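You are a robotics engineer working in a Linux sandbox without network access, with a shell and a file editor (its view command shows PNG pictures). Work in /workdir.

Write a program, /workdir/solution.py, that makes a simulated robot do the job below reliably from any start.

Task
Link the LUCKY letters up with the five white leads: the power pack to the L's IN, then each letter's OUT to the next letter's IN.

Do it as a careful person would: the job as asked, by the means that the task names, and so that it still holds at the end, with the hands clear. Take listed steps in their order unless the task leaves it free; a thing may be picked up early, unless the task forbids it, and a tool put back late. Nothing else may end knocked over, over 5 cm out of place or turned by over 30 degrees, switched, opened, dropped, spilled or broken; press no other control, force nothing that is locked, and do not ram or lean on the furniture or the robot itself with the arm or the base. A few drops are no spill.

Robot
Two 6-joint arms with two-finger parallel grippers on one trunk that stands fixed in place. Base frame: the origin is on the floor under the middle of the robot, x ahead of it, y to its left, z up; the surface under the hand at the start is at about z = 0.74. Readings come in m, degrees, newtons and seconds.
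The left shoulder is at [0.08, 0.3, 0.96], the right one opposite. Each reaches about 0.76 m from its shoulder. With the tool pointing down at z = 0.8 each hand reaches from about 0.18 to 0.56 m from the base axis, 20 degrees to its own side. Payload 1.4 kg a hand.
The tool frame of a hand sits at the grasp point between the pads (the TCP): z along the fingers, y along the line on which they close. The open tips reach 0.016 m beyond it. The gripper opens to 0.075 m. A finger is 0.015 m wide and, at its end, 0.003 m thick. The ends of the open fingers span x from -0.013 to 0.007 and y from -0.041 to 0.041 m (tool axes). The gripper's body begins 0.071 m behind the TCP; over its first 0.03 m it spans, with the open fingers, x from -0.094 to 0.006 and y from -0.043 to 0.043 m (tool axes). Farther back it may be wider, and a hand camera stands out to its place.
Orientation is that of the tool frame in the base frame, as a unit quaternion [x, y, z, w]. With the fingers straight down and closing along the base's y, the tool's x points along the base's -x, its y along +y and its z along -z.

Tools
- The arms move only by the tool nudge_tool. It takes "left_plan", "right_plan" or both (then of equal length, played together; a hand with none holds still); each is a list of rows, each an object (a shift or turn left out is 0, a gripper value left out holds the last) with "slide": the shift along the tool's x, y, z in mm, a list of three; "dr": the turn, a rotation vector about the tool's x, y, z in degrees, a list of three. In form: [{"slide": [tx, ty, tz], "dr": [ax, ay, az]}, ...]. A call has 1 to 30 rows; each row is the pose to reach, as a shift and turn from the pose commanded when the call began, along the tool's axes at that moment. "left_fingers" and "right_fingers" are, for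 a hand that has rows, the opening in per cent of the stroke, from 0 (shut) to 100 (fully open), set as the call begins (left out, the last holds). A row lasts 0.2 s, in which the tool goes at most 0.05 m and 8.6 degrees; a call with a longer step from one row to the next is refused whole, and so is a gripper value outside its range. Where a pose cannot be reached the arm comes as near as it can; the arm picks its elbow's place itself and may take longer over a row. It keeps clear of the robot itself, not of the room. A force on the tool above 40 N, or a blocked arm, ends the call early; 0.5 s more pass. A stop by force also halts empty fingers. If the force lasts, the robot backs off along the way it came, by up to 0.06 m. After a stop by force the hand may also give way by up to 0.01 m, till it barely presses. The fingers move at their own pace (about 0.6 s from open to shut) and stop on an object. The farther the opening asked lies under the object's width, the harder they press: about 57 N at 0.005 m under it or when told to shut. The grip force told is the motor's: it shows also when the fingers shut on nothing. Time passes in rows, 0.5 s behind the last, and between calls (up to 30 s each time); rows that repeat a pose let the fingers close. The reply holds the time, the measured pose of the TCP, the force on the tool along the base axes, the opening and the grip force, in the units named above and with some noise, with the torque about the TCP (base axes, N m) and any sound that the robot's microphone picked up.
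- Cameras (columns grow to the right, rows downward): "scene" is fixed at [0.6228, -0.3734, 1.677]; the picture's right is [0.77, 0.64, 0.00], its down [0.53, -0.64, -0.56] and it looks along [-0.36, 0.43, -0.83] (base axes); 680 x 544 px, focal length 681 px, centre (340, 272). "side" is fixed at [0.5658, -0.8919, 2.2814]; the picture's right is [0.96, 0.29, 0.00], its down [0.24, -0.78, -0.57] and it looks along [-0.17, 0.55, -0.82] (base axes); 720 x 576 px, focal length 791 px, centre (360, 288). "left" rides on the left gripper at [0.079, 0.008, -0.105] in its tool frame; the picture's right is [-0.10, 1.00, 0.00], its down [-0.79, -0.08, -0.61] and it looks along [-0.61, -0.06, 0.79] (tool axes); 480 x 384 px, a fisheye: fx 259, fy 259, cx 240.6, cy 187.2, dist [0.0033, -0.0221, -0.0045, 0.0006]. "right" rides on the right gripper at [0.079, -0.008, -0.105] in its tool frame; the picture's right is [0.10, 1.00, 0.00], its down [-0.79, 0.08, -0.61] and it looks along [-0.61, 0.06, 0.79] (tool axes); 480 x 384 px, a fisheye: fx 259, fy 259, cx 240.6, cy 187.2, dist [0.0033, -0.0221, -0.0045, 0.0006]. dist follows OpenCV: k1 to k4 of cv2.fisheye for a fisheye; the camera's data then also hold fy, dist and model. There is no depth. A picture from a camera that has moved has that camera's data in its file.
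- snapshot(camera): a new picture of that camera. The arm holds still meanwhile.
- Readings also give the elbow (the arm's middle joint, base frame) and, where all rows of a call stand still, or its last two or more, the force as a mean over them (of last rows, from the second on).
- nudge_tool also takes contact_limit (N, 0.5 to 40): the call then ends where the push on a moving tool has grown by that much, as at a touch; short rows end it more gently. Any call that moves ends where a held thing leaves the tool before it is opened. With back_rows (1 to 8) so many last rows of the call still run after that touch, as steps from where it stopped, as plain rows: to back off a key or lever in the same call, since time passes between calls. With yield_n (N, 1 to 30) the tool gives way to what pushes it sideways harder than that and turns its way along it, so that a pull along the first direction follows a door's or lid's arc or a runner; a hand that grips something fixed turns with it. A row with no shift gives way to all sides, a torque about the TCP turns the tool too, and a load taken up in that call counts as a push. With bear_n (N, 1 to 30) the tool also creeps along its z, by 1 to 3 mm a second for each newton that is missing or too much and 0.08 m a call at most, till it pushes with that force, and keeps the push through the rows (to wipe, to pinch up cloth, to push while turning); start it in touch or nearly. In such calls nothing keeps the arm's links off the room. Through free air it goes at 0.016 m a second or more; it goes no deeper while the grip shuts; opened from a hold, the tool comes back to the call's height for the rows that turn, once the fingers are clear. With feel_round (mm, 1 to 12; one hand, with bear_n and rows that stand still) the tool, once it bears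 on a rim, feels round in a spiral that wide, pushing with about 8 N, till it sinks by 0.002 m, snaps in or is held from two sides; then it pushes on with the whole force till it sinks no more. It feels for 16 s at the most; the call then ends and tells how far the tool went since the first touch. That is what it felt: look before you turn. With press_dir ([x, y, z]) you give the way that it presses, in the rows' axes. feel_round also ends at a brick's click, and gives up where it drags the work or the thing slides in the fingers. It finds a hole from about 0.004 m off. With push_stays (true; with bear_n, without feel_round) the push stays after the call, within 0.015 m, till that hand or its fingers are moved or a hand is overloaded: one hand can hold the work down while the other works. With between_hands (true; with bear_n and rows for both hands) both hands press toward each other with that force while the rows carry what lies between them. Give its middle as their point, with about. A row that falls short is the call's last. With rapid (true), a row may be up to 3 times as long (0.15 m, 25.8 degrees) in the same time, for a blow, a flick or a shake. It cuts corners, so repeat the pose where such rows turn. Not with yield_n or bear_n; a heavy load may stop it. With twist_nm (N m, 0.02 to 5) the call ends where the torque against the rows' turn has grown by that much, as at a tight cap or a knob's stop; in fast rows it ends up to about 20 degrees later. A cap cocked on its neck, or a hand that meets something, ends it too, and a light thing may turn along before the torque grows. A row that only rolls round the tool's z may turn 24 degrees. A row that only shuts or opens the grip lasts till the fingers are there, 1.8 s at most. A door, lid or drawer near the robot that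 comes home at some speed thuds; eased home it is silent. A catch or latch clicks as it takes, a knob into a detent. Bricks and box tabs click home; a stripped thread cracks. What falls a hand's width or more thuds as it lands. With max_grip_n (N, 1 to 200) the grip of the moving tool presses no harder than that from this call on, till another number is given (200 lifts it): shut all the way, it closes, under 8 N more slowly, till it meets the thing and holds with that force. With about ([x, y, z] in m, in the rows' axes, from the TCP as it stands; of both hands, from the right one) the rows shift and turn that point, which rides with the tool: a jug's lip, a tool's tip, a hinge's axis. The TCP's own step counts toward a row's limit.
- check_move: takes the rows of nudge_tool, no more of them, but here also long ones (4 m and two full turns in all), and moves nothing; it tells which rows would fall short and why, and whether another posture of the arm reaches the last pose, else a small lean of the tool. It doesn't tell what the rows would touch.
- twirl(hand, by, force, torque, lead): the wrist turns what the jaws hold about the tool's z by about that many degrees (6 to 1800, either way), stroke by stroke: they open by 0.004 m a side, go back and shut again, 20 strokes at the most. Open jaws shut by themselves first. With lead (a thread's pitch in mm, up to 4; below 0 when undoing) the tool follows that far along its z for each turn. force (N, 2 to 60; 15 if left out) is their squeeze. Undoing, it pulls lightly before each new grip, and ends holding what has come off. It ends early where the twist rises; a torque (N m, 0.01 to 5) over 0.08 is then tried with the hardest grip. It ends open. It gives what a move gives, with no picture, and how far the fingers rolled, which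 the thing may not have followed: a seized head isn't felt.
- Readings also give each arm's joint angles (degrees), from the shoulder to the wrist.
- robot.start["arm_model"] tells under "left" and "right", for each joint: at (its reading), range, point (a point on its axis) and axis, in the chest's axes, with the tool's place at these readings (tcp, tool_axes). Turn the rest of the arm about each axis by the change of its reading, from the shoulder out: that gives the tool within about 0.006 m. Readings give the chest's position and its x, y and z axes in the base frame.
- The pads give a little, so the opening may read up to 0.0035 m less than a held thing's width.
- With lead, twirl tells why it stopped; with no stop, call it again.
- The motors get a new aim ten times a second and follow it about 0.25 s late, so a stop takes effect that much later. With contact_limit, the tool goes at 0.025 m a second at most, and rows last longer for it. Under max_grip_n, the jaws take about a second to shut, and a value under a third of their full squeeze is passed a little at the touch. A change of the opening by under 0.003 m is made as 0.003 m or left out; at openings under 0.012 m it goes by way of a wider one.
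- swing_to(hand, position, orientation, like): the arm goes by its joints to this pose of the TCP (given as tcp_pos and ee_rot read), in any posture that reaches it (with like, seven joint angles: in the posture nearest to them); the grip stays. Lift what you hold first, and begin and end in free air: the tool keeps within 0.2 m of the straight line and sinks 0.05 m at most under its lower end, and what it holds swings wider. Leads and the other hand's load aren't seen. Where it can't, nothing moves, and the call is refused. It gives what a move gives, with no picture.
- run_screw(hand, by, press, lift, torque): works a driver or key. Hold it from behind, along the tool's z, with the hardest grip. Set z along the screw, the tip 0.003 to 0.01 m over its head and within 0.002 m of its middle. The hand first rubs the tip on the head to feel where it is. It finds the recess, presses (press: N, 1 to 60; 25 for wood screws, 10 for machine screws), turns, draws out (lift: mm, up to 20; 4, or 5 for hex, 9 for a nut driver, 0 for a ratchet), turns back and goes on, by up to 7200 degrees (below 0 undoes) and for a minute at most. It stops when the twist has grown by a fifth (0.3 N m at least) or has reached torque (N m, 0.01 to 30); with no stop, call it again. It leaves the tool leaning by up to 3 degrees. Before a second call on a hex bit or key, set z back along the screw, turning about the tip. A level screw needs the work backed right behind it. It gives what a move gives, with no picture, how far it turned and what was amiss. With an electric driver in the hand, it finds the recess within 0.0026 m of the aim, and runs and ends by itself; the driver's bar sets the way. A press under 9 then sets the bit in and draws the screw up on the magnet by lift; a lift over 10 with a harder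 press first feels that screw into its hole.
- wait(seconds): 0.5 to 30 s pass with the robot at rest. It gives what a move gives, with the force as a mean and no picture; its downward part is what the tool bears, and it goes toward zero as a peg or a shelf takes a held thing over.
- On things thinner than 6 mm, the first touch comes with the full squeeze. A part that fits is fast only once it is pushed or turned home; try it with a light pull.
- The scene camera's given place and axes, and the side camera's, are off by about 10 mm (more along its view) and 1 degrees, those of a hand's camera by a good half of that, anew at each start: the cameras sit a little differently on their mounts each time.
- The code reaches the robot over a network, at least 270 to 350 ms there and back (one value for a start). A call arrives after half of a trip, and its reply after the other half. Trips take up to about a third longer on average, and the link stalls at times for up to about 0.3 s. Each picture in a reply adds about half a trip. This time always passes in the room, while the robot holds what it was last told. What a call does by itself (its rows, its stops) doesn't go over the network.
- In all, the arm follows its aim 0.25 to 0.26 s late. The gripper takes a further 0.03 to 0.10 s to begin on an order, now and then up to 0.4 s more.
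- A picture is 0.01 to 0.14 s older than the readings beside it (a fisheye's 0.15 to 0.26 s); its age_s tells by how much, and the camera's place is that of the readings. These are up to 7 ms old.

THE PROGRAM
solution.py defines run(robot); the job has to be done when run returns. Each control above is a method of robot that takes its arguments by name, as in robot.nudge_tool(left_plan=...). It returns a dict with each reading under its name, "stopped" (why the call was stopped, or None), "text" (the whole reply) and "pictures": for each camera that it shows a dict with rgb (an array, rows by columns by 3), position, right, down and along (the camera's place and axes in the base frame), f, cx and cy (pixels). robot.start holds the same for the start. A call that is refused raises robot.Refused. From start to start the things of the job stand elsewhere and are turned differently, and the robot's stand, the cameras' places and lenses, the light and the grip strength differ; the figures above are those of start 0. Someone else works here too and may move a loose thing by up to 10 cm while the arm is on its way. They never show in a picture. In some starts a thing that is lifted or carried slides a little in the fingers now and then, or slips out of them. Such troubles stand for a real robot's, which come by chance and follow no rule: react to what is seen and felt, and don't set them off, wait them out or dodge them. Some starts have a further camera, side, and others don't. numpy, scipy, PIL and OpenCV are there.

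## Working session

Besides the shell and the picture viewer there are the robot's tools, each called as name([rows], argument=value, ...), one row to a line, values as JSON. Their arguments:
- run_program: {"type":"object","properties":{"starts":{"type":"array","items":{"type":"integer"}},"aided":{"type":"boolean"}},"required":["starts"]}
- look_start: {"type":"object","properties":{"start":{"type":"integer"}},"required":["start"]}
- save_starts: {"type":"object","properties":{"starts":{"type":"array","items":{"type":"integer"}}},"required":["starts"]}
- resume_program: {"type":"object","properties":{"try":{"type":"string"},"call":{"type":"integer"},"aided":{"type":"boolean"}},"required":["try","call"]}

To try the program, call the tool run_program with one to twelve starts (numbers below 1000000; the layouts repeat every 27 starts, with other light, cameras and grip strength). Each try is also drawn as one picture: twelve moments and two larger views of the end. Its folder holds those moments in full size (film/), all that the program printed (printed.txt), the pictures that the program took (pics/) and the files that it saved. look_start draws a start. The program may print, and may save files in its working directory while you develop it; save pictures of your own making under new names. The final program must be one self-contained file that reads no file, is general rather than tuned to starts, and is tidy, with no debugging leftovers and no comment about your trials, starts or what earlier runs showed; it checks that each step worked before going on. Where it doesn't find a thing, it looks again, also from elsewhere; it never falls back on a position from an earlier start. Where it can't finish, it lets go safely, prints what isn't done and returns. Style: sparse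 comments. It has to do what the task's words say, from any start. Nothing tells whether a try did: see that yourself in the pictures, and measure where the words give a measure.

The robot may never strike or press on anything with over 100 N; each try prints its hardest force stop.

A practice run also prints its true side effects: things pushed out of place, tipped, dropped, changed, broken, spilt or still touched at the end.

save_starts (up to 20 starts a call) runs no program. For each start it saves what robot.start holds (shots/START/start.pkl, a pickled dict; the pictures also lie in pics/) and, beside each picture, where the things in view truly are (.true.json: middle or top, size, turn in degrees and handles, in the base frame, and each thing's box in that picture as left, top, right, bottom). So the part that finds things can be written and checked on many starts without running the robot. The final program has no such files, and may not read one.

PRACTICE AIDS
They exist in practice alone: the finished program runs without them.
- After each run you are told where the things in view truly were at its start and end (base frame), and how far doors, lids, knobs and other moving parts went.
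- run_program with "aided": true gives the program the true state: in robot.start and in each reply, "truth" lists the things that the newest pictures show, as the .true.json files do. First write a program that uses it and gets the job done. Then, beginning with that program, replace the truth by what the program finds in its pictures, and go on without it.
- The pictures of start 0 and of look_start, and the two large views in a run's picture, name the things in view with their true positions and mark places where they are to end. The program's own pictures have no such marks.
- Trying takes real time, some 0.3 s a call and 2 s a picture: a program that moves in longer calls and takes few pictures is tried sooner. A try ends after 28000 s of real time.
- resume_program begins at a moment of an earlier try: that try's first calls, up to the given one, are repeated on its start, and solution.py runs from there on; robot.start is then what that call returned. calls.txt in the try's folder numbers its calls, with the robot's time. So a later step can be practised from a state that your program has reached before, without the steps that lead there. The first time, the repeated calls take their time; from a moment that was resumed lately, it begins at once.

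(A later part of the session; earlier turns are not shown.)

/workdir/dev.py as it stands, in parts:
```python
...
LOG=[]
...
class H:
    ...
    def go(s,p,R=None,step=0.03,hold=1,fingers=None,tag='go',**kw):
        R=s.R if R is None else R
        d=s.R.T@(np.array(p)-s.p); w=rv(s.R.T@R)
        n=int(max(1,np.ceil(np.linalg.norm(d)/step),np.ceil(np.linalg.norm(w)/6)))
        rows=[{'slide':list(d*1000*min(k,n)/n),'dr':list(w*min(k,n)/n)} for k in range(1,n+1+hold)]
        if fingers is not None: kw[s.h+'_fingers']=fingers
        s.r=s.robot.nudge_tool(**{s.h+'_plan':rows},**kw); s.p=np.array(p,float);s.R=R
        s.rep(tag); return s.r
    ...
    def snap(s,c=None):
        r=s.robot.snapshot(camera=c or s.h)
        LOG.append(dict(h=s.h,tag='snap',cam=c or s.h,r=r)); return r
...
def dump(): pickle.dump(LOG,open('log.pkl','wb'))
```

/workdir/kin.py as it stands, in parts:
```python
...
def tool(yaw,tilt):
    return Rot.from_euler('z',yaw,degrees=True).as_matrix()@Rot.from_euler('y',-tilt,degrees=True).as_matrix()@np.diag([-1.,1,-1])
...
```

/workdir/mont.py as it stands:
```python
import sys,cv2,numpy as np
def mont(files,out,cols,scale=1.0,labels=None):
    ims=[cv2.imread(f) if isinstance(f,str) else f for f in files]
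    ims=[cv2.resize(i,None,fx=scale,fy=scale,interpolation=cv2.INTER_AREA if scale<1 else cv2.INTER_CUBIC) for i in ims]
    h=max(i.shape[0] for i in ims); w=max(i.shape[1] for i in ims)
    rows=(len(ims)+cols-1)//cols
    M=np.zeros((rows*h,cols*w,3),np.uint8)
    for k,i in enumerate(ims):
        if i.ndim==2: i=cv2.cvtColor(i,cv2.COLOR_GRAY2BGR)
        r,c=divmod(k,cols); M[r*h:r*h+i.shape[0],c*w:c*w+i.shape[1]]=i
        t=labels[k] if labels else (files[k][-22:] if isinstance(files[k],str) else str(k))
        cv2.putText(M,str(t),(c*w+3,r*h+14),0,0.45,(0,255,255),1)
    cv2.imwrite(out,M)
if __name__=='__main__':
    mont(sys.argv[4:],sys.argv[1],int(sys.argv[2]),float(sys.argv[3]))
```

View /workdir/v/a.png

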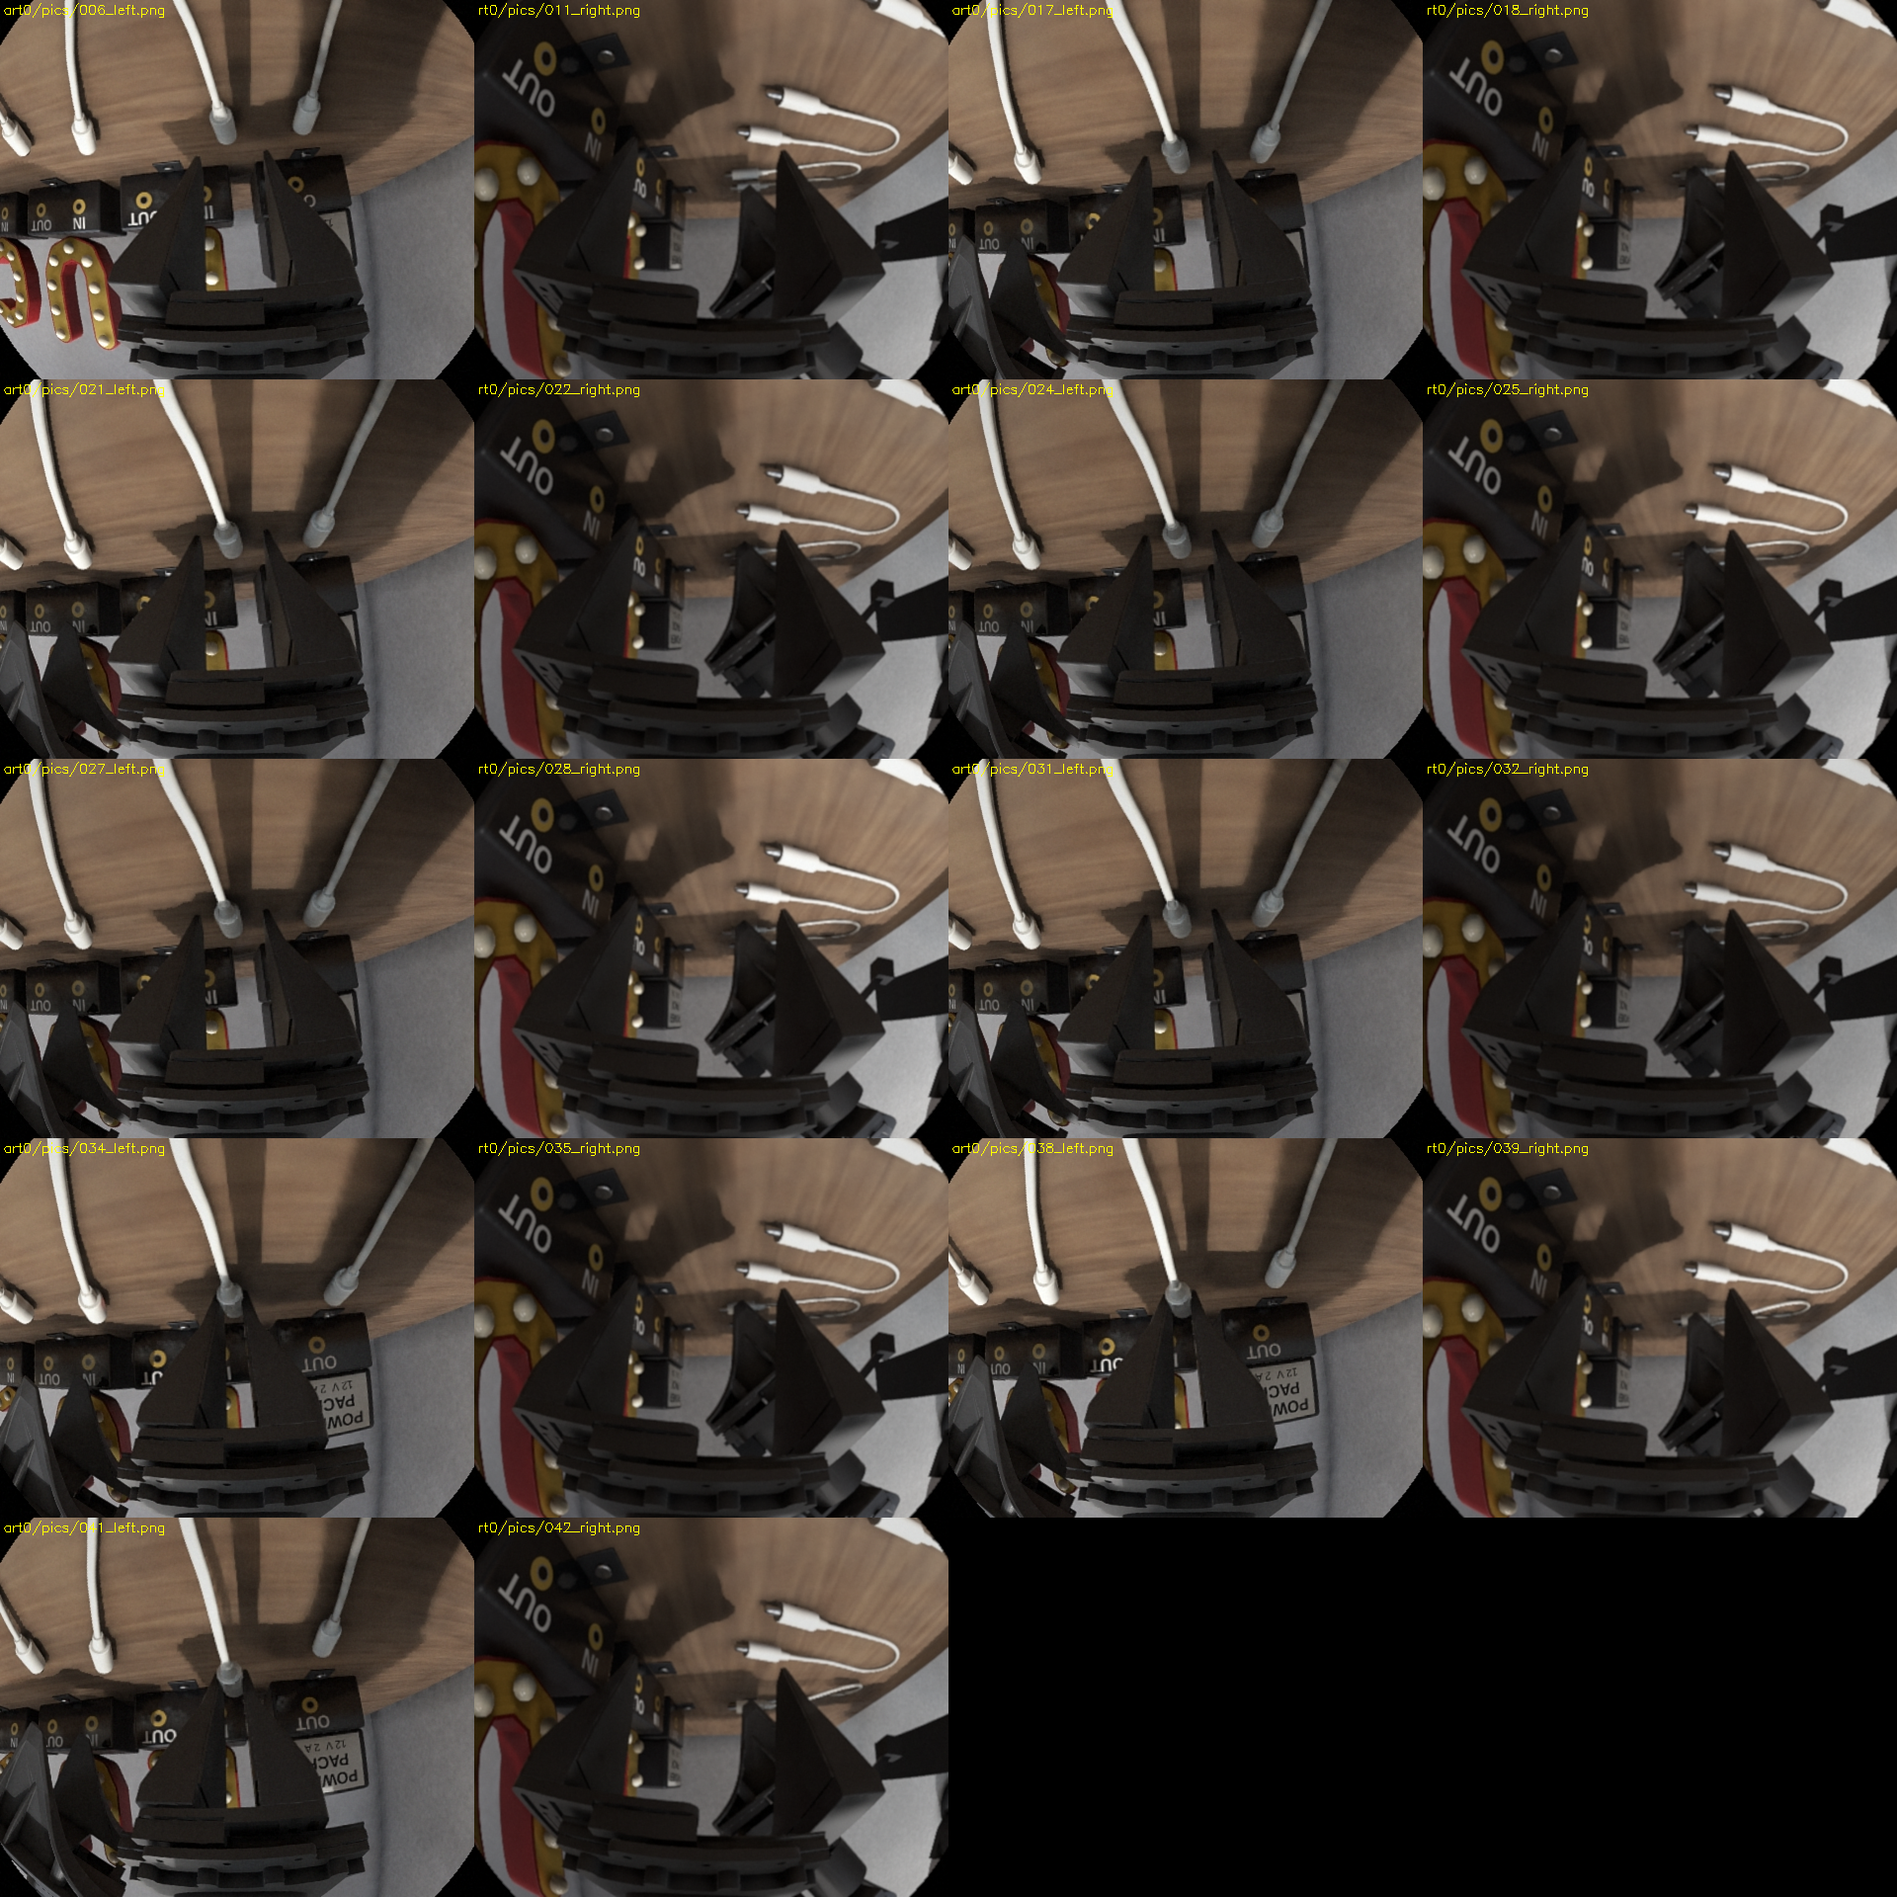

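```bash
cd /workdir; D=runs/005_start0; python3 - <<'E'
import cv2,numpy as np
from mont import mont
D='runs/005_start0/pics/'
def g(f,y,x,h=100,w=120):
    a=cv2.imread(D+f)[y:y+h,x:x+w]; return (255*(a/255.)**0.55).astype(np.uint8)
mont([g('041_left.png',115,175),g('034_left.png',115,175),g('042_right.png',150,235),g('011_right.png',60,240)],'v/a.png',2,7)
E
```

```text
(no output)
```

View /workdir/v/a.png

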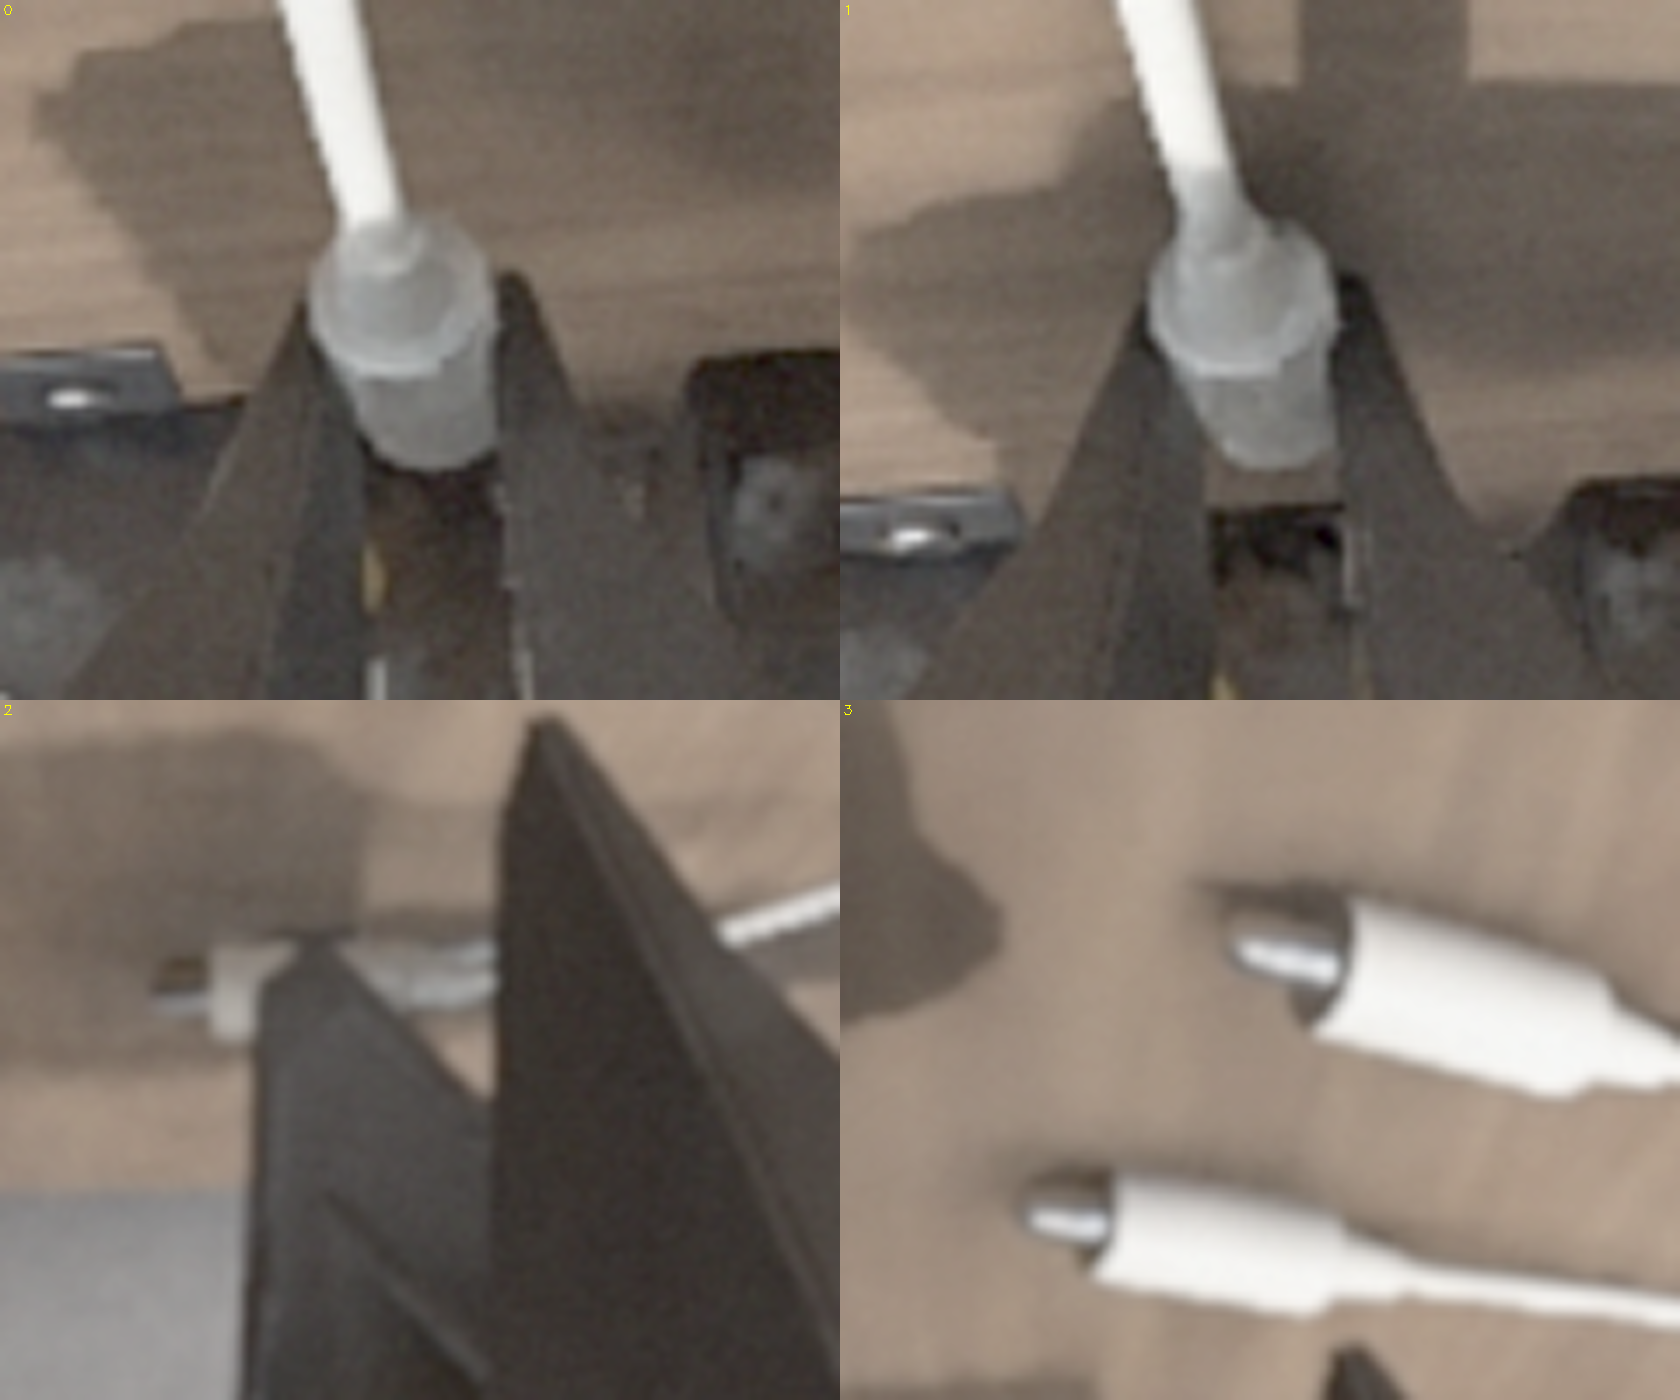

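```bash
cd /workdir; cat > solution.py <<'E'
import sys; sys.path.insert(0,'/workdir')
from dev import *
def run(robot):
    LOG.append(dict(tag='start',r=robot.start))
    for h,sg in(('left',1),('right',-1)):
        A=H(robot,h)
        for (x,y,z,yaw,tilt,f) in [(0.33,0.3,0.88,0,0,100),(0.30,0.2,0.88,0,-15,0),(0.33,0.1,0.88,0,0,0),(0.33,0.0,0.88,0,0,0),(0.33,-0.1,0.88,0,10,0),(0.36,-0.05,0.83,0,35,100),(0.36,0.05,0.83,-20,35,100),(0.36,0.15,0.83,20,35,100),(0.36,0.25,0.83,0,35,100),
              (0.42,0.3,0.79,0,42,100),(0.42,0.2,0.79,0,42,100),(0.42,0.1,0.79,0,42,100),(0.42,0.0,0.79,0,42,100),(0.42,-0.08,0.79,0,42,100),(0.42,0.0,0.79,0,42,100),(0.42,0.1,0.79,0,42,100),(0.42,0.2,0.79,0,42,100),(0.33,0.2,0.79,0,42,100),(0.36,0.2,0.79,30,42,100),(0.36,0.2,0.79,-30,42,100),(0.33,0.3,0.88,0,0,100)]:
            A.go(np.array([x,y*sg,z]),tool(yaw*sg,tilt),hold=3,fingers=f); A.snap()
    dump()
E
```

```text
(no output)
```

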